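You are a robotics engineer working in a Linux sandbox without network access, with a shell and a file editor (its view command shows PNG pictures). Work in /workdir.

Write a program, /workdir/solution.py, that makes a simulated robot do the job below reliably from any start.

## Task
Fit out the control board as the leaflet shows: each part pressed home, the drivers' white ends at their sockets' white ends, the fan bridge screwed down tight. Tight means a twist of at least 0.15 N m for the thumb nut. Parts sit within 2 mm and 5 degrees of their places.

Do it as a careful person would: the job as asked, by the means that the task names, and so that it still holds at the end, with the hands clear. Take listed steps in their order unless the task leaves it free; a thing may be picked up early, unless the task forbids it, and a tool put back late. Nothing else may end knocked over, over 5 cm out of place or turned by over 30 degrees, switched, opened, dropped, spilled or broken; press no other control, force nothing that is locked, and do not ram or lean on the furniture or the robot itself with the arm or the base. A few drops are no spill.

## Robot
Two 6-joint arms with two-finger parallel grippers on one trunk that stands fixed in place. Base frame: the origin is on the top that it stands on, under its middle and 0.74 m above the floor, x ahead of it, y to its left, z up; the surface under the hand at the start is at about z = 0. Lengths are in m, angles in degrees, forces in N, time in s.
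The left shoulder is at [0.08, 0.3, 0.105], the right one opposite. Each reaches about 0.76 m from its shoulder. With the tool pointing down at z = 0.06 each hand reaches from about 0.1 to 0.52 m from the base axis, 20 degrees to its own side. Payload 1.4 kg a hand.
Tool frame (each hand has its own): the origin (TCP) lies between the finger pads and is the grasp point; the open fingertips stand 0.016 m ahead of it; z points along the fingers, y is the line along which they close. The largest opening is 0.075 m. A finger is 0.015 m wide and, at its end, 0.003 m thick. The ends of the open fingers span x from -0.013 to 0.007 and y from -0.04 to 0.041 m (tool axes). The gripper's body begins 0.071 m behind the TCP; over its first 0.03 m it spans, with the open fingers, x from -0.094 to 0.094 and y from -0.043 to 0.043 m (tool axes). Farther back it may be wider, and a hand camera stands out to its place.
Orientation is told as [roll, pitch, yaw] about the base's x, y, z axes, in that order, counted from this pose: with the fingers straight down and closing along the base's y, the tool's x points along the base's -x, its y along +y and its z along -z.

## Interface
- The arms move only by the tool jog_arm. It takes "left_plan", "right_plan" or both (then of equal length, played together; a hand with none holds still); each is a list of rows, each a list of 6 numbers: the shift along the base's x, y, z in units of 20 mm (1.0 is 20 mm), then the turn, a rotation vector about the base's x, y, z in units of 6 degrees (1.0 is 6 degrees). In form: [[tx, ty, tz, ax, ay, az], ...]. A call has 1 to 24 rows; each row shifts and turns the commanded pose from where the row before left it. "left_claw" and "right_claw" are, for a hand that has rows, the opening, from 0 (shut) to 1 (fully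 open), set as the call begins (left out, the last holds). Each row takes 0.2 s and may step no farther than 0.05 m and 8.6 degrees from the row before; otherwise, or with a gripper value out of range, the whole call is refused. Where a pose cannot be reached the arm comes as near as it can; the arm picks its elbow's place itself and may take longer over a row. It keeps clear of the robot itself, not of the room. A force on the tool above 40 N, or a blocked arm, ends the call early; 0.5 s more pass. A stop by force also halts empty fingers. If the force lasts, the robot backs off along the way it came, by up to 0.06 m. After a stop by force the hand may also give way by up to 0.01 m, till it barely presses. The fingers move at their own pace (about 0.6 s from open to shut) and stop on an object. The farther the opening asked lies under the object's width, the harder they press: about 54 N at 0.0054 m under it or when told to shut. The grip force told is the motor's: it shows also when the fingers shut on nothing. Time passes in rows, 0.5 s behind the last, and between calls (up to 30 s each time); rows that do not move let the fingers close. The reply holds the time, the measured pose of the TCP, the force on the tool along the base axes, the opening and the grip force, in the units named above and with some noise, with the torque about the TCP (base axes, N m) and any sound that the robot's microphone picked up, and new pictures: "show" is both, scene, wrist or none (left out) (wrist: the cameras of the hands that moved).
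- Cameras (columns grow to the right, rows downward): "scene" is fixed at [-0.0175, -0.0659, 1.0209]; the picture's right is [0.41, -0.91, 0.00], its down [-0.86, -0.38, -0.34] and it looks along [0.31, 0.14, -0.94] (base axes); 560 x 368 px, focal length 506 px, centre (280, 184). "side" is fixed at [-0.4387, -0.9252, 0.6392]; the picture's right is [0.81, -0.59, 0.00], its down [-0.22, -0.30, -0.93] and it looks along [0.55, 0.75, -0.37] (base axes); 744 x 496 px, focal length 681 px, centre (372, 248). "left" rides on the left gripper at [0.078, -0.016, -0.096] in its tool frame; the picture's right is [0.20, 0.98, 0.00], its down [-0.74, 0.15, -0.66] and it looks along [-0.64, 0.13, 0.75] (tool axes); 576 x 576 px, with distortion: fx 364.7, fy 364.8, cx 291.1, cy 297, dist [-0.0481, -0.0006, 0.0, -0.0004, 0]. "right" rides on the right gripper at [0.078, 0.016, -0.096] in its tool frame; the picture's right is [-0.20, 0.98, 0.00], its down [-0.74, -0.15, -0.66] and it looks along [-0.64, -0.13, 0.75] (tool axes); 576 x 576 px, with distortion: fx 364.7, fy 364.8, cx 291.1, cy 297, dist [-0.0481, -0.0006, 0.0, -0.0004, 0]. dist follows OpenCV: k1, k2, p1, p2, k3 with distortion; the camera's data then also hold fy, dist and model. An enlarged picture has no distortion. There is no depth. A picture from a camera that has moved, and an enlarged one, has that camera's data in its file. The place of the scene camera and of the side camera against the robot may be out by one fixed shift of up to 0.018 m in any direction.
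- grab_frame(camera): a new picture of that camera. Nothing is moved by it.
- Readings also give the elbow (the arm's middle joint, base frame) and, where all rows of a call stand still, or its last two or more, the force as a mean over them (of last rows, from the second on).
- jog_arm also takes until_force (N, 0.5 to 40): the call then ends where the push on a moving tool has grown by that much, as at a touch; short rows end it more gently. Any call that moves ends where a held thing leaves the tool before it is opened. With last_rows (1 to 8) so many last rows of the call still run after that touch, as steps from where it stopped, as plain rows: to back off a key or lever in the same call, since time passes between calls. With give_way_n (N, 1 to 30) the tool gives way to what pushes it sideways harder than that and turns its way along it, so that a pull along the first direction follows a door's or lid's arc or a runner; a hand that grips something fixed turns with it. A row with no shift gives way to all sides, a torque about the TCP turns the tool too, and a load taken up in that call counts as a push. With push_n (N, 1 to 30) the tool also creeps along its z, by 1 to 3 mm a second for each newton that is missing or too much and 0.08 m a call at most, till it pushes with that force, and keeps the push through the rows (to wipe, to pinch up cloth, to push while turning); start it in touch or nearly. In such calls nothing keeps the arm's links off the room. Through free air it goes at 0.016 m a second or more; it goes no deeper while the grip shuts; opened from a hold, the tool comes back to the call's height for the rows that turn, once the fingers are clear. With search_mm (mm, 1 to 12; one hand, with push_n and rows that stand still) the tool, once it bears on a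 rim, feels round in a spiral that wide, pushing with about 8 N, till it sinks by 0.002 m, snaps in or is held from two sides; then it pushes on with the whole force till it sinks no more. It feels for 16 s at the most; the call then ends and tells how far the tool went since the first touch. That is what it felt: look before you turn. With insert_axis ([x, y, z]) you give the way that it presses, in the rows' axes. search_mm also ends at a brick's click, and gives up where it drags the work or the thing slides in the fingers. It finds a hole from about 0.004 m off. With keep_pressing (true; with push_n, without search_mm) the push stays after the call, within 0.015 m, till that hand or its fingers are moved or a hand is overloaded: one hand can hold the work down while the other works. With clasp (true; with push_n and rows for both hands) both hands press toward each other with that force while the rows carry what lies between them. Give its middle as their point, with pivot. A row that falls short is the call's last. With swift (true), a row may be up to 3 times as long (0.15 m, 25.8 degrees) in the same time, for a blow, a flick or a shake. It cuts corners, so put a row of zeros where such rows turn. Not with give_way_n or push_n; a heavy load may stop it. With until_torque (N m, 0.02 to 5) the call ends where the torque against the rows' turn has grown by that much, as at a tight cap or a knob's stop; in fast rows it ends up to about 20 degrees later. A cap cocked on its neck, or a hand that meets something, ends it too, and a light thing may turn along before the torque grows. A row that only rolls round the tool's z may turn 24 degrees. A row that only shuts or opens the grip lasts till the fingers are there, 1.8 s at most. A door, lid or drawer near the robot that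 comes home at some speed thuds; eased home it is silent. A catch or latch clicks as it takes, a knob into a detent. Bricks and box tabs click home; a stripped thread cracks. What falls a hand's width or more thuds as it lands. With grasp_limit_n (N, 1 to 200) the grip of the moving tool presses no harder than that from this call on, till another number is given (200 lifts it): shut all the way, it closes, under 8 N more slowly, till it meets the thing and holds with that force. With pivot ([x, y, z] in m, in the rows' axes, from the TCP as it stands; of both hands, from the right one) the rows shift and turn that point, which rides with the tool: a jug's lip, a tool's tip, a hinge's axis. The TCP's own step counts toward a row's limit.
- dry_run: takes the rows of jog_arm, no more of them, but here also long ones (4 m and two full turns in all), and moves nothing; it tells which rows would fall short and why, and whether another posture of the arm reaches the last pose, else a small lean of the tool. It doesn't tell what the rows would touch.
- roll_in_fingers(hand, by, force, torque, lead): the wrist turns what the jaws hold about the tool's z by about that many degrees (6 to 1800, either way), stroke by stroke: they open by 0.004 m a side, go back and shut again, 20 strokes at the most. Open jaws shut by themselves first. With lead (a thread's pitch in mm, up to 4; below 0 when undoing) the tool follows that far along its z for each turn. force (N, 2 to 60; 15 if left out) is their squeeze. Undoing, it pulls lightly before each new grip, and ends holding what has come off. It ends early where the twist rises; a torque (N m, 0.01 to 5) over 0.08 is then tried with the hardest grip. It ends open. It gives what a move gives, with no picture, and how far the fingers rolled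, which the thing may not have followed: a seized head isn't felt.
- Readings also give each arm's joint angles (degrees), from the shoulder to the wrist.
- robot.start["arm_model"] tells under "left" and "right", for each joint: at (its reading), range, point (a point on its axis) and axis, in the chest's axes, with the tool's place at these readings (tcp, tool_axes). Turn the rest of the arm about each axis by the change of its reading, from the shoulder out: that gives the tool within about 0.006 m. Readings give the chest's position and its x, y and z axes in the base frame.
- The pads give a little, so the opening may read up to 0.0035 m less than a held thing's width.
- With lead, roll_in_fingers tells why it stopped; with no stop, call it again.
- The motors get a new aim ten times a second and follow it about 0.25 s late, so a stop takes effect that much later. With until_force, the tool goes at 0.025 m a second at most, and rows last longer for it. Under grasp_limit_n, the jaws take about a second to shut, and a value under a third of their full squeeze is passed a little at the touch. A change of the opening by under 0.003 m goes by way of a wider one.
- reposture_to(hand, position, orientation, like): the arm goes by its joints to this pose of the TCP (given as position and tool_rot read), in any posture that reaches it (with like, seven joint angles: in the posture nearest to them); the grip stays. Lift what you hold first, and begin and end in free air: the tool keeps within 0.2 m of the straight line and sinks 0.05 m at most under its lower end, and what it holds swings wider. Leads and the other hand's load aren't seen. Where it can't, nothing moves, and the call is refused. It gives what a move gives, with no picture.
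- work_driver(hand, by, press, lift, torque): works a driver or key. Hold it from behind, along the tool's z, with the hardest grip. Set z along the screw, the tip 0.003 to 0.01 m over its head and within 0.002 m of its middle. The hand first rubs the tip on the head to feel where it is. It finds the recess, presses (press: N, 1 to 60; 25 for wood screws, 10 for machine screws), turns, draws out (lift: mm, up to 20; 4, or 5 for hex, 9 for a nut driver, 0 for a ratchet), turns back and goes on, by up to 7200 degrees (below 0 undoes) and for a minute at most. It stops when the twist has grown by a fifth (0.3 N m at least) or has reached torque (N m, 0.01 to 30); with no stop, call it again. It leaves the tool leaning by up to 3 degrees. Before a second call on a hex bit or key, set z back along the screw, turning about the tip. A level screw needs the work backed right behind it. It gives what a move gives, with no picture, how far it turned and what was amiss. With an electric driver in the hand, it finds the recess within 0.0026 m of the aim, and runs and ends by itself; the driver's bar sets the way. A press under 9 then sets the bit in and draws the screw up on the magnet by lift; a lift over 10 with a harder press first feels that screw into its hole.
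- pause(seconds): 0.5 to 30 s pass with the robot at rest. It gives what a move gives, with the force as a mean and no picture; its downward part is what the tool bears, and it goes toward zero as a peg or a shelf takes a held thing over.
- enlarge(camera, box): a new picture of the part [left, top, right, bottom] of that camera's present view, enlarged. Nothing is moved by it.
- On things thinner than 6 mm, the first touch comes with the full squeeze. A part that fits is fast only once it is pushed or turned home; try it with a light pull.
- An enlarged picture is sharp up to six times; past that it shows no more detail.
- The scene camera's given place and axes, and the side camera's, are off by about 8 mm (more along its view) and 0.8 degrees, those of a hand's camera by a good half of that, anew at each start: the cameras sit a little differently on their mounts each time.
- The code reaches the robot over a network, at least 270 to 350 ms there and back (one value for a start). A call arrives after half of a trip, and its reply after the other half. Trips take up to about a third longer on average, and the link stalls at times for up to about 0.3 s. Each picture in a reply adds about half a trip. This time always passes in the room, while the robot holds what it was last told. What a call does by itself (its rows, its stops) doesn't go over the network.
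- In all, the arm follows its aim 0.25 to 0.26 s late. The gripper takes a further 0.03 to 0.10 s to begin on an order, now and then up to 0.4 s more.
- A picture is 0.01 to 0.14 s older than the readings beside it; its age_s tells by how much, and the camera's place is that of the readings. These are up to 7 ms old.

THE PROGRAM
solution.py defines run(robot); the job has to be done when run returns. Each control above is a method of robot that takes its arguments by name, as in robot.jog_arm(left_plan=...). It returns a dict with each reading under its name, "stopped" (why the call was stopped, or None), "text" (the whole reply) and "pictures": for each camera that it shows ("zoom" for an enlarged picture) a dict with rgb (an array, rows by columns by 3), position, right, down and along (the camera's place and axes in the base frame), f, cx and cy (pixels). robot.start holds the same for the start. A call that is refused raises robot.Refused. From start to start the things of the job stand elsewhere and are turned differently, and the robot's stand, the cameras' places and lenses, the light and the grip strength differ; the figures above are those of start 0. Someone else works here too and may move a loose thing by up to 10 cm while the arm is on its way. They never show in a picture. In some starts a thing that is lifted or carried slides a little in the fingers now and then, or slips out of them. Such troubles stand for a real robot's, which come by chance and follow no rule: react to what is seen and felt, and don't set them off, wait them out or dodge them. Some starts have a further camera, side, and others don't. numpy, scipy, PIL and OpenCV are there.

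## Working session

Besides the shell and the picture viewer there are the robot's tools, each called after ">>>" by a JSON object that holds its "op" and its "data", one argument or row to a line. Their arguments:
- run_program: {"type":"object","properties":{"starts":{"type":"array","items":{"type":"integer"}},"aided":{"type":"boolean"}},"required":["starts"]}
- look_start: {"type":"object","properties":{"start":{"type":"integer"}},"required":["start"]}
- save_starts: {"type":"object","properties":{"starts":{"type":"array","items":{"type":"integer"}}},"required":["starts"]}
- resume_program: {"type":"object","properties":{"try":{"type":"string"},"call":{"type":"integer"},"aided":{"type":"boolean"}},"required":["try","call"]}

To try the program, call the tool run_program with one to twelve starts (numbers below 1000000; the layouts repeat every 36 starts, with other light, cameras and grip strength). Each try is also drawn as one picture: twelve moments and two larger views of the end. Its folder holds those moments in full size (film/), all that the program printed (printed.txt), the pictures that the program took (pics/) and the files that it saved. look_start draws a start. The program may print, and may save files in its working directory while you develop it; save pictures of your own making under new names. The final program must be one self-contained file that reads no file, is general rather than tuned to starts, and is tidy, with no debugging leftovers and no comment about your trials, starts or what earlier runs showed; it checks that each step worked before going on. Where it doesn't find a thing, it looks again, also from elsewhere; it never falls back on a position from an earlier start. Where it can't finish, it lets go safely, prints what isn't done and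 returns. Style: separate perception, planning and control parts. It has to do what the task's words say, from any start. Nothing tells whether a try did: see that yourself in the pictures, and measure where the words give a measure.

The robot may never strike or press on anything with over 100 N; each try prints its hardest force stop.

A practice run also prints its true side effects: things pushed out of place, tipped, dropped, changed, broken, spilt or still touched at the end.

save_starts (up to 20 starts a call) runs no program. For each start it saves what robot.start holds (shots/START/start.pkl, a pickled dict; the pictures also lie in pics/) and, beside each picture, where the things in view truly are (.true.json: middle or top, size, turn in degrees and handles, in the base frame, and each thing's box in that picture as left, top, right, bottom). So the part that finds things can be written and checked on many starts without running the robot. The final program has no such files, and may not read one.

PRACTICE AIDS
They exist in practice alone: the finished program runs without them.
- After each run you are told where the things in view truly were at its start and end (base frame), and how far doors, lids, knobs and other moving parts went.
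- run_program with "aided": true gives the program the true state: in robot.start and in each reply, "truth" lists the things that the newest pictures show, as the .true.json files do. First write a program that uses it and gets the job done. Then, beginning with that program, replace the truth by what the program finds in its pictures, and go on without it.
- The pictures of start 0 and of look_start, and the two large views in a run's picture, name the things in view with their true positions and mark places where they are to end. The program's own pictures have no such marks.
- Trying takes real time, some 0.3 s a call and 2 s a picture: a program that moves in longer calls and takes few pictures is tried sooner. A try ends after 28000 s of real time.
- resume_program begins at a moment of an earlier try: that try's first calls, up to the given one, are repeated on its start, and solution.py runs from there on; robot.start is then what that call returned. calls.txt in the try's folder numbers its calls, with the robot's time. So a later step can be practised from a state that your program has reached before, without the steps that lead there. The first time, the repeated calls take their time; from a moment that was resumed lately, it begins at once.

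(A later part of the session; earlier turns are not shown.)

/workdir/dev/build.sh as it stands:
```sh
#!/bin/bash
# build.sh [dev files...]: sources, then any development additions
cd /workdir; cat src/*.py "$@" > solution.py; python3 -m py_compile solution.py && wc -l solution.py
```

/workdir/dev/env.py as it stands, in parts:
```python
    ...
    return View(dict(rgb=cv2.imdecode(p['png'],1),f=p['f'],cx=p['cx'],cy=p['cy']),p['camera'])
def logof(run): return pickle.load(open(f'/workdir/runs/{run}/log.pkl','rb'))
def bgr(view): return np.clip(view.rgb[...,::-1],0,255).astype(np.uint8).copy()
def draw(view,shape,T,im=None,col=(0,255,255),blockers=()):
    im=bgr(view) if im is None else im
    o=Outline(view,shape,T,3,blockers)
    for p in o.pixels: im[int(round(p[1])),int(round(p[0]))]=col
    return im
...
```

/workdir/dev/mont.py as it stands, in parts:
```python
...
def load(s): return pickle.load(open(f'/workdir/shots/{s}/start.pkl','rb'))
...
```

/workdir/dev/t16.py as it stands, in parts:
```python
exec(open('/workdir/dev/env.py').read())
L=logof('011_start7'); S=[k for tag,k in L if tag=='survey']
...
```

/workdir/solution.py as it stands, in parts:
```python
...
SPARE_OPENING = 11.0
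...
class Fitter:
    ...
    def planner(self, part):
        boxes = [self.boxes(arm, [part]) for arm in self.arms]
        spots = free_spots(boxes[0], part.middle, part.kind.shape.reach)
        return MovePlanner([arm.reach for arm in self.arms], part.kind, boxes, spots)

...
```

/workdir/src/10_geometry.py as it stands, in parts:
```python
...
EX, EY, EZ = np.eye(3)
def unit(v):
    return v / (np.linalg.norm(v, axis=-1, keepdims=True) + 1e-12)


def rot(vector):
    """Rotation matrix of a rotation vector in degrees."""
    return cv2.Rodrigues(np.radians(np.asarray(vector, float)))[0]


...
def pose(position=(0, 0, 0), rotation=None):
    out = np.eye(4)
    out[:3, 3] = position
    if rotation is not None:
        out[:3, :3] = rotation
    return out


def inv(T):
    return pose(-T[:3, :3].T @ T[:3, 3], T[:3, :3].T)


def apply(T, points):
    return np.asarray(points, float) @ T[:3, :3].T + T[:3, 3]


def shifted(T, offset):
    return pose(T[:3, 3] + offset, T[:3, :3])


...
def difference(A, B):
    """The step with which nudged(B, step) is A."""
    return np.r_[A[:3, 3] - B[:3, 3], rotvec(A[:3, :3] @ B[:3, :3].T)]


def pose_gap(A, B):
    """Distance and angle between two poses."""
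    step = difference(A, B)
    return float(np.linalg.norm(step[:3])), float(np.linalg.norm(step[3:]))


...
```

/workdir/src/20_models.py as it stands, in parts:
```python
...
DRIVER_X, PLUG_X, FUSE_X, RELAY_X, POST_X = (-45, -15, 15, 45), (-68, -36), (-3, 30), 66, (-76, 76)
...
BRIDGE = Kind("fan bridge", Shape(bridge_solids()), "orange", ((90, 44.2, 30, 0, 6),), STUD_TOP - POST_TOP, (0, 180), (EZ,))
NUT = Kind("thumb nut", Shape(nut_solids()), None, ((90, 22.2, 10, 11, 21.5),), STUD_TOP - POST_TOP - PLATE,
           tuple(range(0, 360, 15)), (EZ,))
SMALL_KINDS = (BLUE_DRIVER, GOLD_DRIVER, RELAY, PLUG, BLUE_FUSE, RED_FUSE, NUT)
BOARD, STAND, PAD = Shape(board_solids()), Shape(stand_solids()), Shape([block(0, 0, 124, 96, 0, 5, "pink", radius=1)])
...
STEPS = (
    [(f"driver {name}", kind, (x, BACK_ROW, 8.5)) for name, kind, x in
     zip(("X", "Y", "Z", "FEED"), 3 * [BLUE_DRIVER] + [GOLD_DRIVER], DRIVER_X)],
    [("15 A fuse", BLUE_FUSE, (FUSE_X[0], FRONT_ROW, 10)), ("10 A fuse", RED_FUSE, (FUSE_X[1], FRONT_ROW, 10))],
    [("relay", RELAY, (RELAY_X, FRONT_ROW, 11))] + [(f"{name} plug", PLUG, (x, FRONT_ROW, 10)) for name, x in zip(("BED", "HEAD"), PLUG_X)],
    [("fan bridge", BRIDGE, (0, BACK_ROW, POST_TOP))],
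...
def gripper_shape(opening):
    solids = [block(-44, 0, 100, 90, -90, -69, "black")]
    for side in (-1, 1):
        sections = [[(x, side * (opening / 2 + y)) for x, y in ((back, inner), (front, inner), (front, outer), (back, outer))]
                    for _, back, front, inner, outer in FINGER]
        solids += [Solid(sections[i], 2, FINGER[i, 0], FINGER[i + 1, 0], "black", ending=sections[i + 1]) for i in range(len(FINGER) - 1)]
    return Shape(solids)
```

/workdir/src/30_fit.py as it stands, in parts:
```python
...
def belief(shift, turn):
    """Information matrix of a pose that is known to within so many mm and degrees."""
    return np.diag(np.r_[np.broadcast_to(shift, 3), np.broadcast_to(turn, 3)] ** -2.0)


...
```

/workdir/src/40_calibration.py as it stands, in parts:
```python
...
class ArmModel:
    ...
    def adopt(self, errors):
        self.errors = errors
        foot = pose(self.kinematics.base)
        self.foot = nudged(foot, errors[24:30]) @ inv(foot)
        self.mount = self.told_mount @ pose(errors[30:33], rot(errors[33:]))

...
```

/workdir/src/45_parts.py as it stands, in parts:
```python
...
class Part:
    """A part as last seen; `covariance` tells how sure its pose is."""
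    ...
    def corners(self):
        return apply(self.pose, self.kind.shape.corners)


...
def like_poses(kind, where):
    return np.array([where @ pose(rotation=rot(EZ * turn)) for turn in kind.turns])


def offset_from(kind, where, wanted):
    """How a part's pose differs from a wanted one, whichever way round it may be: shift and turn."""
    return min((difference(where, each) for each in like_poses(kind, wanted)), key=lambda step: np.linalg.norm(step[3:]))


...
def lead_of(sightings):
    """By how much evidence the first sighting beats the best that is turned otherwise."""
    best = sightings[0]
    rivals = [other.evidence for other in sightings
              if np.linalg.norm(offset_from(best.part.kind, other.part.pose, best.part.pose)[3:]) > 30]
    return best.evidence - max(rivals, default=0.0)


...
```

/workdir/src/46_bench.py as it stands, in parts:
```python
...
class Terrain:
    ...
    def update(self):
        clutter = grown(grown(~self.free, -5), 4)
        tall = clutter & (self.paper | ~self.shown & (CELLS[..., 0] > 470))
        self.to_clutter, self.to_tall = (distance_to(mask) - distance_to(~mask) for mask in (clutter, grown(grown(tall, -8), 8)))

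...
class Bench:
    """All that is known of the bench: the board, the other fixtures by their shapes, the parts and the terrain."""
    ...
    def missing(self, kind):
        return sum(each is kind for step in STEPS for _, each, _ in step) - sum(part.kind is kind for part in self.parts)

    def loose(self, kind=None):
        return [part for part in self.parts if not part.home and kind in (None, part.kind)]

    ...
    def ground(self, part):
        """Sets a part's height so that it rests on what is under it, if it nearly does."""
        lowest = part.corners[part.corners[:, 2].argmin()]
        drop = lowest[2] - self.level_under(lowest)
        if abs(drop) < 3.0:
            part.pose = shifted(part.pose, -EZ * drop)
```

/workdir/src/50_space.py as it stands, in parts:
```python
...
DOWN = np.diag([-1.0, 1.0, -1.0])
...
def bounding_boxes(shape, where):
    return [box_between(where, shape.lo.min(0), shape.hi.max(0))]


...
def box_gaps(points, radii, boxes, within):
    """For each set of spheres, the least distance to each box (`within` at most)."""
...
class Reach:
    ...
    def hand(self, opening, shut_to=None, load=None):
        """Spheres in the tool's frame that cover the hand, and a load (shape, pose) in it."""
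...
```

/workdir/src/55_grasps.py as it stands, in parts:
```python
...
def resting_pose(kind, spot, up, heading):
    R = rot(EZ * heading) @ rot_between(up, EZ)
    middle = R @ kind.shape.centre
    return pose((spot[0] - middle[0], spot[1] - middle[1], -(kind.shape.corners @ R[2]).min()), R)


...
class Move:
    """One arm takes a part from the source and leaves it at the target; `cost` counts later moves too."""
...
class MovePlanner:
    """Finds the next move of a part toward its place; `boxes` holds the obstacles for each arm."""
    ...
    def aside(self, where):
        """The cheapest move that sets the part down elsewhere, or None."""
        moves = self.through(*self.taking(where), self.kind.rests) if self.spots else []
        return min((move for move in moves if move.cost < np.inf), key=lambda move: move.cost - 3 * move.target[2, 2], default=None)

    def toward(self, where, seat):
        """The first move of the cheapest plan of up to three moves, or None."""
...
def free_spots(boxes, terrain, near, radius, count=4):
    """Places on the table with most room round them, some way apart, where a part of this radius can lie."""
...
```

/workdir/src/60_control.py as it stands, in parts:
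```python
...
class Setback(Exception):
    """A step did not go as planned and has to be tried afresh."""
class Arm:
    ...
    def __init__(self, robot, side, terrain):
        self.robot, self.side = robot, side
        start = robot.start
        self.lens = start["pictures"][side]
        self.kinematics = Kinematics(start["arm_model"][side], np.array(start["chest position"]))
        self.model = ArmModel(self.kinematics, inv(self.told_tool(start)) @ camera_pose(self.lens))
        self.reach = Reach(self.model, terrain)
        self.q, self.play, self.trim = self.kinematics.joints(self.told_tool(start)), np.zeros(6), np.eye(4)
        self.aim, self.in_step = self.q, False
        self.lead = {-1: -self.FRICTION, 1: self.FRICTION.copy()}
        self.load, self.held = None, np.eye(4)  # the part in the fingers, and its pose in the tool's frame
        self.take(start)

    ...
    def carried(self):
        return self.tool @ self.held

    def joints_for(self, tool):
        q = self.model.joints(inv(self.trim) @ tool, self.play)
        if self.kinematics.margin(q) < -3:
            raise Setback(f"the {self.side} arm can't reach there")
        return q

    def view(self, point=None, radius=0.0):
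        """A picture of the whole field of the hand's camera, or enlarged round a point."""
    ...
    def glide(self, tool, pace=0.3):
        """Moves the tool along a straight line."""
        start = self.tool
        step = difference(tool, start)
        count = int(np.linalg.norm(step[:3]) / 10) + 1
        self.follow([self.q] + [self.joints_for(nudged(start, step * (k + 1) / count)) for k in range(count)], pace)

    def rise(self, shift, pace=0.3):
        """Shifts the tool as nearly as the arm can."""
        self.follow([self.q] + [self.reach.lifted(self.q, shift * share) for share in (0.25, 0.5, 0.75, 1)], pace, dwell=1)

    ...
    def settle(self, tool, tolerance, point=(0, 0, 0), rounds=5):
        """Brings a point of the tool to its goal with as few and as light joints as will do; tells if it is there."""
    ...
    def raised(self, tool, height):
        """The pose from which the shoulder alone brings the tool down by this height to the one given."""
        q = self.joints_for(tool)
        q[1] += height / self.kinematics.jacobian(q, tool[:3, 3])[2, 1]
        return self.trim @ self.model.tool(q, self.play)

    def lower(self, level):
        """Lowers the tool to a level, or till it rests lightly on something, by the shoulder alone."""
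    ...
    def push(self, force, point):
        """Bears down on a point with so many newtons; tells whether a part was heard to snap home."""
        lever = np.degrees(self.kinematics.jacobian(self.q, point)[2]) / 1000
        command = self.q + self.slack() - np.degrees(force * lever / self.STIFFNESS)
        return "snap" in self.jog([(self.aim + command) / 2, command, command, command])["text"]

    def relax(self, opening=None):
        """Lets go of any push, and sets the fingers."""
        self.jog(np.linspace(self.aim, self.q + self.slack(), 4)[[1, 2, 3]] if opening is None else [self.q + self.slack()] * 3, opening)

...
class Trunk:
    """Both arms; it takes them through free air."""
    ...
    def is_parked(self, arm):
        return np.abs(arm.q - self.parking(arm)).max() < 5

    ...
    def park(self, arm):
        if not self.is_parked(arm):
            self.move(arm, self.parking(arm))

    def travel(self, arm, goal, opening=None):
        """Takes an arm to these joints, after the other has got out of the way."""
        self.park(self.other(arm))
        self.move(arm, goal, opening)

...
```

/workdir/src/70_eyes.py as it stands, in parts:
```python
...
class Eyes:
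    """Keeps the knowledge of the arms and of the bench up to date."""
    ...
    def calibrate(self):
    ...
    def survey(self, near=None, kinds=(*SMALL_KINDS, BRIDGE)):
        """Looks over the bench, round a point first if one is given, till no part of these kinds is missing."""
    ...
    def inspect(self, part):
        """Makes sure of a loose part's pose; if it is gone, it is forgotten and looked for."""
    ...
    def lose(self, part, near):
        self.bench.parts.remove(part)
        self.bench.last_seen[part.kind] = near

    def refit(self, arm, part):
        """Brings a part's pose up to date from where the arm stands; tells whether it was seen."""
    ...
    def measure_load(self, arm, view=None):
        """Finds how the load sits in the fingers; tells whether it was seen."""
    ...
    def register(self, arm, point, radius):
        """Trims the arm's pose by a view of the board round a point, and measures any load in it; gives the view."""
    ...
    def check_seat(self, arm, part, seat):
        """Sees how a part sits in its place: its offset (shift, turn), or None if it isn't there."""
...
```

```bash
cd /workdir; cat > src/74_hands.py <<'E'


# ======================================================================================
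# Handling: taking parts, setting them down and putting them home
# ======================================================================================

PUSHES = (10, 16, 22, 27, 31)
NUT_PITCH, NUT_TORQUE = 0.8, 0.25


def clear_height(tool, part):
    """How far a tool at a part has to rise for its fingertips to be well over it."""
    return part.corners[:, 2].max() - apply(tool, [(-6, 0, 16), (6, 0, 16)])[:, 2].min() + 16


class Hands:
    """The steps of the work; each one checks its outcome and raises a Setback if that is amiss."""

    def __init__(self, eyes):
        self.eyes, self.trunk, self.bench = eyes, eyes.trunk, eyes.bench

    def costs(self, arm, tools, opening, without=()):
        return arm.reach.costs(tools, arm.reach.hand(opening), self.trunk.boxes(arm, without))

    # Taking and setting down

    def reach_round(self, part, move):
        """Brings the open fingers round a part."""
        arm, opening, part.pose = self.trunk.arms[move.arm], move.width + move.spare, move.source
        goal = part.pose @ move.grasp
        way_up = unit(EZ - goal[:3, 1] * goal[2, 1])
        height = clear_height(goal, part)
        self.trunk.travel(arm, arm.joints_for(shifted(goal, way_up * height)), opening)
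        if not self.eyes.refit(arm, part):
            raise Setback(f"the {part.kind.name} is no longer where it was")
        seen = part.pose
        self.bench.ground(part)
        arm.trim = part.pose @ inv(seen) @ arm.trim
        planned, goal = goal, part.pose @ move.grasp
        if np.any(np.array(pose_gap(goal, planned)) > 4) and np.isinf(self.costs(arm, shifted(goal, 2 * EZ)[None], opening, [part])):
            raise Setback(f"the {part.kind.name} has shifted")
        fine = min(move.spare / 12, 0.8)
        over = shifted(goal, way_up * (height - 11))
        arm.glide(over)
        arm.settle(over, (2.5 * fine, 2.5 * fine, 3, 1.5, 1.5, 2), rounds=2)
        ready = arm.raised(goal, 3.0)
        arm.glide(ready, 0.15)
        arm.settle(ready, (fine, fine, 1.8, 1.2, 1.2, 1.5), rounds=3)
        tips_low = apply(goal, [(-6.3, 0, 15.5), (6.2, 0, 15)])[:, 2].min() < part.corners[:, 2].min() + 1.8
        arm.lower(goal[2, 3] - 1.2 * tips_low)
        return arm

    def pick(self, part, move):
        arm = self.reach_round(part, move)
        for _ in range(2):
            with suppress(Setback):
                arm.relax(0.0)
                break
        if not move.width - 4.5 < arm.gap < move.width + 2:
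            arm.relax(move.width + move.spare)
            raise Setback(f"the {part.kind.name} was not gripped")
        arm.load, arm.held, arm.gripped = part, inv(arm.tool) @ part.pose, arm.gap
        arm.rise(EZ * 32)
        if not self.eyes.measure_load(arm):
            raise Setback(f"the {part.kind.name} can't be made out in the fingers")
        return arm

    def let_go(self, arm, spare):
        """Opens the fingers and draws them up and away."""
        part, part.pose = arm.load, arm.carried
        part.covariance = np.linalg.inv(belief(2, 3))
        arm.load = None
        arm.relax(arm.gap + 1 + spare)
        arm.rise(EZ * clear_height(arm.tool, part))

    def set_down(self, arm, target=None):
        """Sets the load down at the target, or else wherever it can rest."""
        part = arm.load
        spots = free_spots(self.trunk.boxes(arm), self.bench.terrain, arm.tool[:3, 3], part.kind.shape.reach)
        targets = [resting_pose(part.kind, spot, up, heading) for up in part.kind.rests for spot in spots for heading in range(0, 360, 20)]
        targets = np.array([part.pose] + targets + ([] if target is None else [target]))
        costs = self.costs(arm, pose(2.5 * EZ) @ targets @ inv(arm.held), arm.gap + RELEASE_OPENING)
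        costs[0] = min(costs[0] + 12, 99)
        if target is not None:
            costs[:-1] += 10 + 10 * np.linalg.norm(targets[:-1, 2, :3] - target[2, :3], axis=1)
        target = targets[costs.argmin()]
        self.trunk.travel(arm, arm.joints_for(shifted(target @ inv(arm.held), EZ * 26)))
        self.eyes.measure_load(arm)
        goal = target @ inv(arm.held)
        ready = arm.raised(goal, 5.0)
        arm.glide(ready, 0.2)
        arm.settle(ready, (3, 3, 2.5, 0.8, 0.8, 3), rounds=3)
        arm.lower(goal[2, 3] - 1.5)
        self.let_go(arm, 8)
        self.bench.ground(part)

    # Putting home

    def line_up(self, arm, seat):
        """Brings the load's pins, or its holes, just over their place."""
        kind = arm.load.kind
        entry = shifted(seat, EZ * kind.pins)
        turn = min(1.2, 25 / kind.shape.reach)
        for attempt in range(7):
            self.eyes.register(arm, entry[:3, 3], kind.shape.reach + 22)
            goal = arm.raised(entry @ inv(arm.held), 3.5)
            tip = apply(arm.held, EZ * kind.shape.lo[:, 2].min())
            tolerance = np.array([0.3, 0.3, 1.2, 2 * turn / 1.5, 2 * turn / 1.5, turn]) * (1.4 + 0.3 * max(attempt - 2, 0))
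            if arm.settle(goal, tolerance, tip, rounds=0):
                return
            if pose_gap(arm.tool, goal)[0] > 4:
                arm.glide(shifted(goal, EZ * 1.5), 0.15)
            arm.settle(goal, tolerance / 1.4, tip)
        raise Setback(f"the {kind.name} could not be lined up")

    def insert(self, arm, seat):
        """Puts the load into its place as far as the hand can follow; tells whether it snapped home."""
        part, kind = arm.load, arm.load.kind
        seats, heights = like_poses(kind, seat), np.arange(0, kind.pins - 1.4, 0.75)
        costs = np.array([self.costs(arm, pose(EZ * (height + 1)) @ seats @ inv(arm.held), arm.gap + 2) + height for height in heights])
        if np.isinf(costs.min()):
            raise Setback(f"the {kind.name} sits badly in the fingers")
        seat = seats[costs.min(0).argmin()]
        floor = heights[np.isfinite(costs[:, costs.min(0).argmin()])][0]
        self.trunk.travel(arm, arm.joints_for(shifted(seat @ inv(arm.held), EZ * (kind.pins + 16))))
        for _ in range(4):
            self.line_up(arm, seat)
            snapped = (self.slip_on if kind in (BRIDGE, NUT) else self.push_in)(arm, seat, floor)
            if snapped is not None:
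                arm.relax()
                return snapped
            arm.rise(EZ * 9, 0.15)
        raise Setback(f"the {kind.name} would not go in")

    def push_in(self, arm, seat, floor):
        """Pushes the load in, no lower than the floor; None if it missed, else whether it snapped home."""
        kind = arm.load.kind
        arm.lower(arm.tool[2, 3] - (arm.carried[2, 3] - seat[2, 3]) + max(kind.pins - 3, floor))
        for force in PUSHES:
            if floor and arm.carried[2, 3] - seat[2, 3] < floor + 0.3:
                break
            if arm.push(force, arm.carried[:3, 3]):
                return True
            if force == PUSHES[0] and arm.carried[2, 3] - seat[2, 3] > kind.pins - 2.5:
                self.eyes.register(arm, seat[:3, 3], kind.shape.reach + 22)
                if arm.carried[2, 3] - seat[2, 3] > kind.pins - 0.9:
                    return None
        return False

    def slip_on(self, arm, seat, floor):
        """Lowers the load over its studs; None if it missed."""
        kind = arm.load.kind
        arm.lower(arm.tool[2, 3] - (arm.carried[2, 3] - seat[2, 3]) + kind.pins - 4.5)
        self.eyes.register(arm, seat[:3, 3], kind.shape.reach + 22)
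        ends = apply(arm.carried, [(x, 0, 0) for x in (POST_X if kind is BRIDGE else [0])])
        if ends[:, 2].max() - seat[2, 3] > kind.pins - 0.9:
            return None
        if kind is BRIDGE:
            arm.glide(seat @ inv(arm.held), 0.1)
            arm.push(4, arm.carried[:3, 3])
        return False

    def hover(self, part, seat):
        """Brings shut fingertips over a part that stands in its place; gives the arm and the tool's pose on the part."""
        top = apply(seat, EZ * part.kind.shape.hi[:, 2].max())
        turns = np.array(list(itertools.product(range(0, 360, 15), (-15, 0, 15))))
        rotations = [seat[:3, :3] @ rot(EZ * heading) @ rot(EY * lean) @ DOWN for heading, lean in turns]
        tools = np.array([pose(top, R) @ pose((0.8, 0, -16)) for R in rotations])
        liking = np.abs(turns[:, 1]) / 5 + np.cos(np.radians(turns[:, 0])) ** 2
        costs = np.array([self.costs(arm, tools, 0.0, [part]) + liking + 2 * self.trunk.is_parked(arm) for arm in self.trunk.arms])
        side, k = np.unravel_index(costs.argmin(), costs.shape)
        if np.isinf(costs[side, k]):
            raise Setback(f"the {part.kind.name} can't be reached from above")
        arm = self.trunk.arms[side]
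        self.trunk.travel(arm, arm.joints_for(shifted(tools[k], EZ * (part.kind.pins + 22))), 0.0)
        return arm, tools[k]

    def press(self, arm, part, tool):
        """Presses a part home with the fingertips."""
        tip = np.array([-0.8, 0, 16])
        goal = shifted(tool, apply(part.pose, EZ * part.kind.shape.hi[:, 2].max()) - apply(tool, tip))
        ready = arm.raised(goal, 4.0)
        arm.glide(ready, 0.2)
        arm.settle(ready, (0.8, 0.8, 2, 3, 3, 5), tip, rounds=3)
        arm.lower(goal[2, 3] - 1.5)
        snapped = any(arm.push(force, apply(arm.tool, tip)) for force in PUSHES)
        arm.relax()
        arm.rise(EZ * 26)
        return snapped

    # After a setback

    def back_off(self, arm):
        if arm.load and abs(arm.gap - arm.gripped) > 3.5:
            self.eyes.lose(arm.load, arm.carried[:3, 3])
            arm.load = None
        for _ in range(2):
            with suppress(Setback):
                arm.relax()
                if arm.tool[2, 3] < 85:
                    arm.rise(EZ * 35, 0.2)
                break

    def recover(self):
        """Gets both hands empty and into free air."""
        for arm in self.trunk.arms:
            if not self.trunk.is_parked(arm) or arm.load:
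                self.back_off(arm)
            for _ in range(4):
                if arm.load:
                    try:
                        self.set_down(arm)
                    except Setback:
                        self.back_off(arm)
E
cat > src/80_job.py <<'E'


# ======================================================================================
# The job
# ======================================================================================

def stands_in(part, seat):
    """Whether a part has entered its place."""
    offset = offset_from(part.kind, part.pose, seat)
    return np.hypot(*offset[:2]) < 2.5 and offset[2] < part.kind.pins + 0.5 and np.linalg.norm(offset[3:5]) < 14


def is_seated(offset):
    return offset is not None and np.linalg.norm(offset[:3]) < 1.5 and np.linalg.norm(offset[3:5]) < 4


class Job:
    def __init__(self, robot):
        self.bench = Bench()
        self.trunk = Trunk(robot, self.bench)
        self.eyes = Eyes(self.trunk)
        self.hands = Hands(self.eyes)
        self.undone = [name for step in STEPS for name, _, _ in step]

    def carry_out(self):
        """Does the leaflet's steps in their order, up to one that can't be done."""
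        self.eyes.calibrate()
        self.eyes.survey()
        for step in STEPS:
            for name, kind, place in 2 * step:
                if name in self.undone and self.fit(name, kind, self.bench.board @ pose(place)):
                    self.undone.remove(name)
            if any(name in self.undone for name, _, _ in step):
                return

    def fit(self, name, kind, seat):
        """Brings a part of this kind home, move by move; tells whether that worked."""
        part = None
        for _ in range(12):
            try:
                while self.bench.last_seen:
                    lost, near = self.bench.last_seen.popitem()
                    self.eyes.survey(near, [lost])
                if not self.bench.loose(kind):
                    self.eyes.survey(seat[:3, 3], [kind])
                if not self.bench.loose(kind):
                    print(f"{name}: no {kind.name} was found")
                    return False
                if part not in self.bench.loose(kind):
                    part = min(self.bench.loose(kind), key=lambda each: not stands_in(each, seat) and (
                        300 * each.setbacks + np.linalg.norm(each.middle - seat[:3, 3])))
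                if self.advance(part, seat):
                    part.home = True
                    return True
            except Setback as setback:
                print(f"{name}: {setback}; trying again")
                self.hands.recover()
                if part is not None:
                    part.setbacks, part = part.setbacks + 1, None
        return False

    def advance(self, part, seat):
        """Makes the next move of a part; tells whether it is home now."""
        self.eyes.inspect(part)
        if stands_in(part, seat) and part.kind is not BRIDGE:
            return self.press_home(part, seat)
        others = [other for other in self.bench.loose() if other is not part]
        target = bounding_boxes(part.kind.shape, seat)
        hindering = [other for other in others if box_gaps(other.corners[None], np.zeros(len(other.corners)), target, 9).min() < 4]
        move = None if hindering else self.plan(part, lambda planner: planner.toward(part.pose, seat))
        if move is None:
            self.make_room(hindering or others, part, seat)
            return False
        arm = self.hands.pick(part, move)
        if not move.final:
            self.hands.set_down(arm, move.target)
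            return False
        snapped = self.hands.insert(arm, seat)
        if part.kind is NUT:
            return self.screw_down(arm, part, seat)
        self.hands.let_go(arm, RELEASE_OPENING)
        offset = self.eyes.check_seat(arm, part, seat)
        if is_seated(offset) and (snapped or part.kind is BRIDGE):
            return True
        if offset is None or part.kind is BRIDGE or not stands_in(part, seat):
            raise Setback(f"the {part.kind.name} does not sit in its place")
        return self.press_home(part, seat)

    def plan(self, part, wanted):
        """The move that a planner gives for a part, with the fingers opened less if there is no other way."""
        boxes = [self.trunk.boxes(arm, [part]) for arm in self.trunk.arms]
        spots = free_spots(boxes[0], self.bench.terrain, part.middle, part.kind.shape.reach)
        for spare in (SPARE_OPENING, RELEASE_OPENING):
            move = wanted(MovePlanner([arm.reach for arm in self.trunk.arms], part.kind, boxes, spots, spare))
            if move is not None:
                return move
        return None

    def make_room(self, others, part, seat):
        """Sets aside the loose part that lies nearest to a part or to its place."""
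        def distance(other):
            return min(np.linalg.norm(other.middle - point) for point in (part.middle, seat[:3, 3])) - other.kind.shape.reach

        for other in sorted(others, key=distance):
            if distance(other) < 45 + part.kind.shape.reach:
                self.eyes.inspect(other)
                move = self.plan(other, lambda planner: planner.aside(other.pose))
                if move is not None:
                    return self.hands.set_down(self.hands.pick(other, move), move.target)
        raise Setback(f"there is no way to take the {part.kind.name}")

    def press_home(self, part, seat):
        arm, tool = self.hands.hover(part, seat)
        offset = self.eyes.check_seat(arm, part, seat)
        for _ in range(2):
            if offset is None or not stands_in(part, seat):
                break
            self.hands.press(arm, part, tool)
            offset = self.eyes.check_seat(arm, part, seat)
            if is_seated(offset):
                return True
        raise Setback(f"the {part.kind.name} did not go home")


def run(robot):
    job = Job(robot)
    try:
        job.carry_out()
    except Setback as setback:
        print(f"Stopped: {setback}")
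    finally:
        job.hands.recover()
        for arm in job.trunk.arms:
            with suppress(Setback):
                job.trunk.park(arm)
        print("Not done: " + ", ".join(job.undone) if job.undone else "The board is fitted out.")
E
python3 - <<'E'
s=open('/workdir/src/60_control.py').read()
s=s.replace("        self.load, self.held = None, np.eye(4)  # the part in the fingers, and its pose in the tool's frame\n","        self.load, self.held, self.gripped = None, np.eye(4), 0.0  # the part in the fingers, its pose there, their gap\n")
open('/workdir/src/60_control.py','w').write(s)
E
cat > dev/hooks.py <<'E'


# ---- development hooks ----
import pickle, time, sys, traceback, functools, collections
np.set_printoptions(precision=2, suppress=True, linewidth=200)
_logf = open('log.pkl', 'wb')
def log(tag, **k):
    pickle.dump((tag, k), _logf); _logf.flush()
def pack(view):
    return dict(png=cv2.imencode('.jpg', np.uint8(np.clip(view.rgb, 0, 255)), [cv2.IMWRITE_JPEG_QUALITY, 96, cv2.IMWRITE_JPEG_SAMPLING_FACTOR, cv2.IMWRITE_JPEG_SAMPLING_FACTOR_444])[1], f=view.f, cx=view.centre[0] + .5, cy=view.centre[1] + .5, camera=view.camera.copy())
G = collections.namedtuple('G', '')  # placeholder
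class State: spy = None; job = None; depth = 0; shots = 0
class Spy:
    def __init__(s, robot):
        s.r = robot; s.start = robot.start; s.Refused = robot.Refused; s.n = 0; s.t0 = time.time(); s.clock = 0; s.last = robot.start; State.spy = s
    def __getattr__(s, name):
        if name.startswith('__'): raise AttributeError(name)
        def call(**k):
            s.n += 1
            r = getattr(s.r, name)(**k); s.clock = r.get('clock') or s.clock
            if 'left_position' in r: s.last = r
            extra = [l for l in r.get('text', '').split('\n') if l and not l.startswith(('left_', 'right_', 'chest', 'clock', 'left joints', 'right joints', 'stops so far')) and 'times; it has' not in l]
            if extra: dbg('[%s]' % name, ' | '.join(extra)[:500])
            log('call', n=s.n, name=name, args=k, reply={a: b for a, b in r.items() if a not in ('pictures', 'text')})
            return r
        return call
_out = open('debug.txt', 'w', buffering=1)
_print = print
def dbg(*a): _print('%4d %4.0f' % (State.spy.n, State.spy.clock) if State.spy else '', ' ' * State.depth, *a, file=_out)
def print(*a): dbg('PRINT', *a); (_print(*a) if State.depth == 0 else None)
KINDS_ALL = [*SMALL_KINDS, BRIDGE]
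NAMES = {id(k.shape): k.name for k in KINDS_ALL}; NAMES[id(BOARD)] = 'board'; NAMES[id(PAD)] = 'pad'; NAMES[id(STAND)] = 'stand'
for _g in range(-2, 80): NAMES[id(gripper_shape(_g))] = _g
SHAPES = {k.name: k.shape for k in KINDS_ALL} | {'board': BOARD, 'pad': PAD, 'stand': STAND}
def pb(blockers): return [(NAMES[id(s)], w) for s, w in blockers if id(s) in NAMES]
def show(v):
    if isinstance(v, Part): return '%s@%s up%s' % (v.kind.name, np.round(v.middle), np.round(v.pose[2, :3], 1))
    if isinstance(v, Arm): return v.side
    if isinstance(v, Kind): return v.name
    if isinstance(v, Move):
        lean = lambda T: round(float(np.degrees(np.arccos(np.clip(-(T @ v.grasp)[2, 2], -1, 1))) * np.sign((T @ v.grasp)[2, 0] + 1e-9)))
        return 'Move(%.1f %s w%.0f+%.0f lean %d>%d %s up%s org%s)' % (v.cost, 'LR'[v.arm], v.width, v.spare, lean(v.source), lean(v.target), 'final' if v.final else np.round(v.target[:2, 3]), np.round(v.target[2, :3]), np.round(inv(v.grasp)[:3, 3], 1))
    if isinstance(v, np.ndarray): return str(np.round(v[:3, 3], 1)) if v.shape == (4, 4) else str(np.round(v, 2)) if v.size < 8 else ''
    if isinstance(v, (tuple, list)): return '(' + ' '.join(show(x) for x in v[:3]) + ')'
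    if isinstance(v, (float, np.floating)): return '%.2f' % v
    return str(v) if isinstance(v, (str, int, bool, np.bool_, type(None))) else ''
def trace(cls, name, after=None, enter=False):
    f = getattr(cls, name)
    @functools.wraps(f)
    def g(self, *a, **k):
        head = name + ' ' + ' '.join(show(x) for x in a)
        if enter: dbg('>', head)
        State.depth += 1; t = time.process_time()
        try: r = f(self, *a, **k)
        except Setback as e:
            State.depth -= 1
            if not getattr(e, 'told', 0): e.told = 1; dbg('SETBACK in', head, ':', e)
            raise
        State.depth -= 1; t = time.process_time() - t
        extra = after(self, r, *a, **k) if after else ''
        if extra is not None and not (enter and r is None and not extra): dbg(name if enter else head, '->', show(r), extra, '(cpu %.0f)' % t if t > 4 and not enter else '')
        return r
    setattr(cls, name, g)
def keep(tag, view, shape, where, blockers, **k):
    State.shots += 1
    log('fit', n=State.shots, call=State.spy.n, caller=tag, view=pack(view), pose=where, blockers=pb(blockers), shape=NAMES.get(id(shape)), **k); return '#%d' % State.shots
_track, _identify, _fit_shape, _Chart = track, identify, fit_shape, Chart
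def track(view, kind, expected, prior, blockers, *a):
    fit = _track(view, kind, expected, prior, blockers, *a); c = sys._getframe(1).f_code.co_name
    dbg(c, keep(c, view, kind.shape, fit.pose, blockers, start=expected, prior=prior), np.round(difference(fit.pose, expected), 1), 'sup %.2f' % fit.support); return fit
def identify(views, kinds, centre, *a):
    r = _identify(views, kinds, centre, *a)
    if r:
        p = r[0].part; dbg('identify', keep('identify', views[-1][0], p.kind.shape, p.pose, views[-1][1], centre=centre, kinds=[k.name for k in kinds], nviews=len(views)), show(p), 'ev %.0f lead %.0f sup %.2f low %.1f' % (r[0].evidence, lead_of(r), r[0].support, p.corners[:, 2].min()))
    return r
def fit_shape(view, shape, start, prior, reach=1.5, blockers=(), **k):
    fit = _fit_shape(view, shape, start, prior, reach, blockers, **k); f = sys._getframe(1); c = f.f_code.co_name
    if c == 'register':
        p = f.f_locals['point']; dbg('board', keep(c, view, shape, fit.pose, blockers, start=start), np.round(apply(fit.pose @ inv(start), p) - p, 1), 'sup %.2f' % fit.support)
    if c == '<listcomp>' and f.f_back.f_code.co_name == 'check_seat' or c == 'check_seat':
        State.seat = getattr(State, 'seat', []) + [(fit, view, shape, blockers)]
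        if len(State.seat) == 3:
            fit_, v, s, b = max(State.seat, key=lambda o: o[0].evidence); State.seat = []; dbg('seat', keep('seat', v, s, fit_.pose, b), 'sup %.2f' % fit_.support)
    return fit
class Chart(_Chart):
    def __init__(s, view, blockers):
        _Chart.__init__(s, view, blockers); dbg('chart', keep('chart', view, PAD, np.eye(4), blockers), np.round(view.camera[:3, 3]))
def _force(arm): return 'F%s gap %.1f' % (np.array(State.spy.last[arm.side + '_contact_force']), arm.gap)
def _rel(arm): return ('part-seat %s ' % np.round(offset_from(arm.load.kind, arm.carried, State.seatpose), 1) if arm.load and getattr(State, 'seatpose', None) is not None and np.linalg.norm(arm.carried[:3, 3] - State.seatpose[:3, 3]) < 25 else 'z %.1f ' % arm.tool[2, 3]) + _force(arm)
def snapshot(job):
    b = job.bench; t = b.terrain
    return dict(n=State.spy.n, fixtures={NAMES[id(s)]: w for s, w in b.fixtures.items()}, parts=[(p.kind.name, p.pose, p.covariance, p.home) for p in b.parts], terrain=np.packbits([t.free, t.shown, t.paper]),
                arms=[dict(errors=a.model.errors, q=a.q, aim=a.aim, play=a.play, lead=a.lead, in_step=a.in_step, gap=a.gap) for a in job.trunk.arms], undone=list(job.undone))
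def restore(job, d):
    b = job.bench; K = {k.name: k for k in KINDS_ALL}
    b.fixtures = {SHAPES[n]: w for n, w in d['fixtures'].items()}; b.parts = [Part(K[n], w, c, h) for n, w, c, h in d['parts']]
    b.terrain.free, b.terrain.shown, b.terrain.paper = np.unpackbits(d['terrain'])[:3 * NOWHERE.size].reshape(3, *NOWHERE.shape) > 0; b.terrain.update()
    for a, s in zip(job.trunk.arms, d['arms']):
        a.model.adopt(s['errors']); a.q, a.aim, a.play, a.lead, a.in_step, a.gap = (s[k] for k in ('q', 'aim', 'play', 'lead', 'in_step', 'gap'))
    job.undone = list(d['undone'])
_advance = Job.advance
def advance(self, part, seat):
    State.seatpose = seat; log('state', **snapshot(self)); return _advance(self, part, seat)
Job.advance = advance
def _surveyed(self, r, *a):
    if State.job: log('state', **snapshot(State.job))
    return 'missing %s fixtures %s' % ([k.name for k in KINDS_ALL if self.bench.missing(k)], [NAMES[id(s)] for s in self.bench.fixtures])
trace(Eyes, 'calibrate'); trace(Eyes, 'survey', _surveyed, True); trace(Eyes, 'check_seat')
trace(Trunk, 'move', lambda *a, **k: None); trace(Arm, 'jog', lambda *a, **k: None)
trace(Arm, 'lower', lambda s, r, *a: _rel(s)); trace(Arm, 'push', lambda s, r, *a: _rel(s))
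trace(Hands, 'pick', lambda s, r, *a: _force(r), True); trace(Hands, 'reach_round', lambda s, r, p, m: 'err %s' % np.round(difference(r.tool, p.pose @ m.grasp), 1))
trace(Hands, 'set_down', None, True); trace(Hands, 'insert', None, True); trace(Hands, 'line_up', lambda s, r, arm, seat: _rel(arm)); trace(Hands, 'press', None, True); trace(Hands, 'recover', None, True)
trace(Job, 'plan'); trace(Job, 'make_room', None, True); trace(Job, 'advance', None, True); trace(Job, 'fit', None, True)
_init = Job.__init__
def __init__(self, robot): _init(self, robot); State.job = self
Job.__init__ = __init__
def start_number(): return int(os.getcwd().split('start')[-1].split('_')[0])
_run = run
def run(robot):
    try: _run(Spy(robot))
    except Exception: dbg(traceback.format_exc()); raise
    finally: dbg('END wall %.0f cpu %.0f' % (time.time() - State.spy.t0, time.process_time()))
E
cat > dev/e3.py <<'E'
def carry_out(self):
    self.eyes.calibrate(); self.eyes.survey()
    for p in self.bench.parts: dbg(show(p))
Job.carry_out = carry_out
E
python3 - <<'E'
s=open('/workdir/dev/env.py').read()
s=s.replace("def logof(run): return pickle.load(open(f'/workdir/runs/{run}/log.pkl','rb'))","""def logof(run):
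    f=open(f'/workdir/runs/{run}/log.pkl','rb'); out=[]
    try:
        while True: out.append(pickle.load(f))
    except (EOFError,pickle.UnpicklingError): pass
    return out[0] if len(out)==1 and isinstance(out[0],list) else out""")
open('/workdir/dev/env.py','w').write(s)
E
dev/build.sh dev/hooks.py dev/e3.py; python3 --version; df -h /workdir | tail -1; du -sh runs
```

```text
2527 solution.py
Python 3.13.15
/dev/vda        252G  2.9G   79G   4% /
1.3G	runs
```

>>> {"op": "run_program", "data": {
  "starts": [3,21,27,28]
}}

```text
start 3: the program ran to its end; ended at 196 s after 84 calls; force stops 0; side effects: none; picture: runs/013_start3/film.png
truly, at the start (base frame, m): fan bridge middle [0.413, 0.196, 0.008], turned -97.0 degrees; stepper driver middle [0.377, 0.235, 0.008], turned -9.0 degrees; stepper driver middle [0.222, 0.129, 0.012], turned 27.0 degrees; stepper driver middle [0.264, 0.347, 0.012], turned -108.0 degrees; stepper driver middle [0.319, 0.168, 0.017], turned 143.0 degrees; terminal plug middle [0.477, -0.263, 0.012], turned -100.0 degrees; terminal plug middle [0.437, -0.141, 0.012], turned -30.0 degrees; blade fuse middle [0.229, -0.028, 0.002], turned -6.0 degrees; blade fuse middle [0.403, -0.234, 0.005], turned 101.0 degrees; plug-in relay middle [0.252, -0.229, 0.011], turned 20.0 degrees; thumb nut middle [0.453, -0.057, 0.011], turned -98.0 degrees; thumb nut middle [0.171, -0.075, 0.011], turned 57.0 degrees; parts stand middle [0.355, -0.256, 0.008], turned -74.0 degrees; antistatic pad middle [0.3, 0.23, 0.003], turned -93.0 degrees; magnifying glass middle [0.57, 0.33, 0.009], turned 176.0 degrees; turntable platter middle [0.408, 0.465, 0.018], turned 20.0 degrees
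truly, at the end (base frame, m): fan bridge middle [0.413, 0.196, 0.008], turned -97.0 degrees; stepper driver middle [0.377, 0.235, 0.008], turned -9.0 degrees; stepper driver middle [0.222, 0.129, 0.012], turned 27.0 degrees; stepper driver middle [0.264, 0.347, 0.012], turned -108.0 degrees; stepper driver middle [0.319, 0.168, 0.017], turned 143.0 degrees; terminal plug middle [0.477, -0.263, 0.012], turned -100.0 degrees; terminal plug middle [0.437, -0.141, 0.012], turned -30.0 degrees; blade fuse middle [0.229, -0.028, 0.002], turned -6.0 degrees; blade fuse middle [0.403, -0.234, 0.005], turned 101.0 degrees; plug-in relay middle [0.252, -0.229, 0.011], turned 20.0 degrees; thumb nut middle [0.453, -0.057, 0.011], turned -98.0 degrees; thumb nut middle [0.171, -0.075, 0.011], turned 57.0 degrees; planet gear middle [0.258, 0.401, 0.007], turned -24.0 degrees; scrap tray middle [0.275, -0.42, 0.014], turned -90.0 degrees; planet gear middle [0.276, 0.476, 0.007], turned -46.0 degrees; new hotend middle [0.268, -0.527, 0.011], turned -96.0 degrees
Not done: driver X, driver Y, driver Z, driver FEED, 15 A fuse, 10 A fuse, relay, BED plug, HEAD plug, fan bridge, left nut, right nut

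start 21: the program ran to its end; ended at 271 s after 120 calls; force stops 0; side effects: none; picture: runs/013_start21/film.png
truly, at the start (base frame, m): fan bridge middle [0.411, 0.188, 0.008], turned -87.0 degrees; stepper driver middle [0.156, 0.185, 0.012], turned 122.0 degrees; stepper driver middle [0.134, -0.004, 0.012], turned -159.0 degrees; stepper driver middle [0.157, 0.241, 0.012], turned 165.0 degrees; stepper driver middle [0.283, 0.168, 0.017], turned 87.0 degrees; terminal plug middle [0.25, -0.227, 0.012], turned 16.0 degrees; terminal plug middle [0.35, -0.307, 0.011], turned -69.0 degrees; blade fuse middle [0.195, -0.01, 0.002], turned 106.0 degrees; blade fuse middle [0.312, 0.119, 0.01], turned -105.0 degrees; plug-in relay middle [0.248, -0.338, 0.017], turned -105.0 degrees; thumb nut middle [0.116, -0.129, 0.011], turned -33.0 degrees; thumb nut middle [0.393, -0.127, 0.011], turned 60.0 degrees; parts stand middle [0.347, -0.251, 0.008], turned -94.0 degrees; antistatic pad middle [0.292, 0.2, 0.003], turned -103.0 degrees; magnifying glass middle [0.57, 0.33, 0.009], turned 176.0 degrees; turntable platter middle [0.408, 0.465, 0.018], turned 20.0 degrees
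truly, at the end (base frame, m): fan bridge middle [0.411, 0.188, 0.008], turned -87.0 degrees; stepper driver middle [0.156, 0.185, 0.012], turned 122.0 degrees; stepper driver middle [0.134, -0.004, 0.012], turned -159.0 degrees; stepper driver middle [0.157, 0.241, 0.012], turned 165.0 degrees; stepper driver middle [0.283, 0.168, 0.017], turned 87.0 degrees; terminal plug middle [0.25, -0.227, 0.012], turned 16.0 degrees; terminal plug middle [0.35, -0.307, 0.011], turned -69.0 degrees; blade fuse middle [0.195, -0.01, 0.002], turned 106.0 degrees; blade fuse middle [0.312, 0.119, 0.01], turned -105.0 degrees; plug-in relay middle [0.248, -0.338, 0.017], turned -105.0 degrees; thumb nut middle [0.116, -0.129, 0.011], turned -33.0 degrees; thumb nut middle [0.393, -0.127, 0.011], turned 60.0 degrees; planet gear middle [0.258, 0.401, 0.007], turned -24.0 degrees; scrap tray middle [0.275, -0.42, 0.014], turned -90.0 degrees; planet gear middle [0.276, 0.476, 0.007], turned -46.0 degrees; new hotend middle [0.268, -0.527, 0.011], turned -96.0 degrees
Not done: driver X, driver Y, driver Z, driver FEED, 15 A fuse, 10 A fuse, relay, BED plug, HEAD plug, fan bridge, left nut, right nut

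start 27: the program ran to its end; ended at 225 s after 101 calls; force stops 0; side effects: none; picture: runs/013_start27/film.png
truly, at the start (base frame, m): fan bridge middle [0.445, 0.169, 0.008], turned 100.0 degrees; stepper driver middle [0.224, 0.119, 0.012], turned -18.0 degrees; stepper driver middle [0.21, -0.014, 0.012], turned 13.0 degrees; stepper driver middle [0.218, 0.102, 0.012], turned 69.0 degrees; stepper driver middle [0.308, 0.137, 0.012], turned 179.0 degrees; terminal plug middle [0.386, -0.289, 0.012], turned -50.0 degrees; terminal plug middle [0.179, -0.106, 0.012], turned 159.0 degrees; blade fuse middle [0.472, 0.044, 0.002], turned -102.0 degrees; blade fuse middle [0.452, -0.086, 0.002], turned 32.0 degrees; plug-in relay middle [0.227, 0.039, 0.017], turned 128.0 degrees; thumb nut middle [0.462, -0.006, 0.011], turned 129.0 degrees; thumb nut middle [0.44, -0.195, 0.011], turned 140.0 degrees; parts stand middle [0.29, -0.23, 0.008], turned -90.0 degrees; antistatic pad middle [0.277, 0.214, 0.003], turned -92.0 degrees; magnifying glass middle [0.57, 0.33, 0.009], turned 176.0 degrees; turntable platter middle [0.408, 0.465, 0.018], turned 20.0 degrees
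truly, at the end (base frame, m): fan bridge middle [0.445, 0.169, 0.008], turned 100.0 degrees; stepper driver middle [0.224, 0.119, 0.012], turned -18.0 degrees; stepper driver middle [0.21, -0.014, 0.012], turned 13.0 degrees; stepper driver middle [0.218, 0.102, 0.012], turned 69.0 degrees; stepper driver middle [0.308, 0.137, 0.012], turned 179.0 degrees; terminal plug middle [0.386, -0.289, 0.012], turned -50.0 degrees; terminal plug middle [0.179, -0.106, 0.012], turned 159.0 degrees; blade fuse middle [0.472, 0.044, 0.002], turned -102.0 degrees; blade fuse middle [0.452, -0.086, 0.002], turned 32.0 degrees; plug-in relay middle [0.227, 0.039, 0.017], turned 128.0 degrees; thumb nut middle [0.462, -0.006, 0.011], turned 129.0 degrees; thumb nut middle [0.44, -0.195, 0.011], turned 140.0 degrees; planet gear middle [0.258, 0.401, 0.007], turned -24.0 degrees; scrap tray middle [0.275, -0.42, 0.014], turned -90.0 degrees; new hotend middle [0.268, -0.527, 0.011], turned -96.0 degrees; turntable platter middle [0.408, 0.465, 0.018], turned 20.0 degrees
Not done: driver X, driver Y, driver Z, driver FEED, 15 A fuse, 10 A fuse, relay, BED plug, HEAD plug, fan bridge, left nut, right nut

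start 28: the program ran to its end; ended at 155 s after 76 calls; force stops 0; side effects: none; picture: runs/013_start28/film.png
truly, at the start (base frame, m): fan bridge middle [0.375, 0.195, 0.008], turned -85.0 degrees; stepper driver middle [0.477, 0.18, 0.012], turned -83.0 degrees; stepper driver middle [0.202, 0.105, 0.017], turned -130.0 degrees; stepper driver middle [0.223, 0.308, 0.012], turned -178.0 degrees; stepper driver middle [0.24, 0.123, 0.017], turned 102.0 degrees; terminal plug middle [0.412, -0.254, 0.012], turned 60.0 degrees; terminal plug middle [0.175, -0.22, 0.012], turned 18.0 degrees; blade fuse middle [0.288, 0.088, 0.007], turned 47.0 degrees; blade fuse middle [0.457, -0.082, 0.002], turned -83.0 degrees; plug-in relay middle [0.207, -0.044, 0.017], turned 150.0 degrees; thumb nut middle [0.395, -0.169, 0.011], turned 172.0 degrees; thumb nut middle [0.281, -0.108, 0.011], turned -135.0 degrees; parts stand middle [0.29, -0.23, 0.008], turned -90.0 degrees; magnifying glass middle [0.57, 0.33, 0.009], turned 176.0 degrees; turntable platter middle [0.408, 0.465, 0.018], turned 20.0 degrees; planet gear middle [0.258, 0.401, 0.007], turned -24.0 degrees
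truly, at the end (base frame, m): fan bridge middle [0.375, 0.195, 0.008], turned -85.0 degrees; stepper driver middle [0.477, 0.18, 0.012], turned -83.0 degrees; stepper driver middle [0.202, 0.105, 0.017], turned -130.0 degrees; stepper driver middle [0.223, 0.308, 0.012], turned -178.0 degrees; stepper driver middle [0.24, 0.123, 0.017], turned 102.0 degrees; terminal plug middle [0.412, -0.254, 0.012], turned 60.0 degrees; terminal plug middle [0.175, -0.22, 0.012], turned 18.0 degrees; blade fuse middle [0.288, 0.088, 0.007], turned 47.0 degrees; blade fuse middle [0.457, -0.082, 0.002], turned -83.0 degrees; plug-in relay middle [0.207, -0.044, 0.017], turned 150.0 degrees; thumb nut middle [0.395, -0.169, 0.011], turned 172.0 degrees; thumb nut middle [0.281, -0.108, 0.011], turned -135.0 degrees; scrap tray middle [0.275, -0.42, 0.014], turned -90.0 degrees; planet gear middle [0.258, 0.401, 0.007], turned -24.0 degrees; planet gear middle [0.276, 0.476, 0.007], turned -46.0 degrees; new hotend middle [0.268, -0.527, 0.011], turned -96.0 degrees
Stopped: the board was not found
Not done: driver X, driver Y, driver Z, driver FEED, 15 A fuse, 10 A fuse, relay, BED plug, HEAD plug, fan bridge, left nut, right nut
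```

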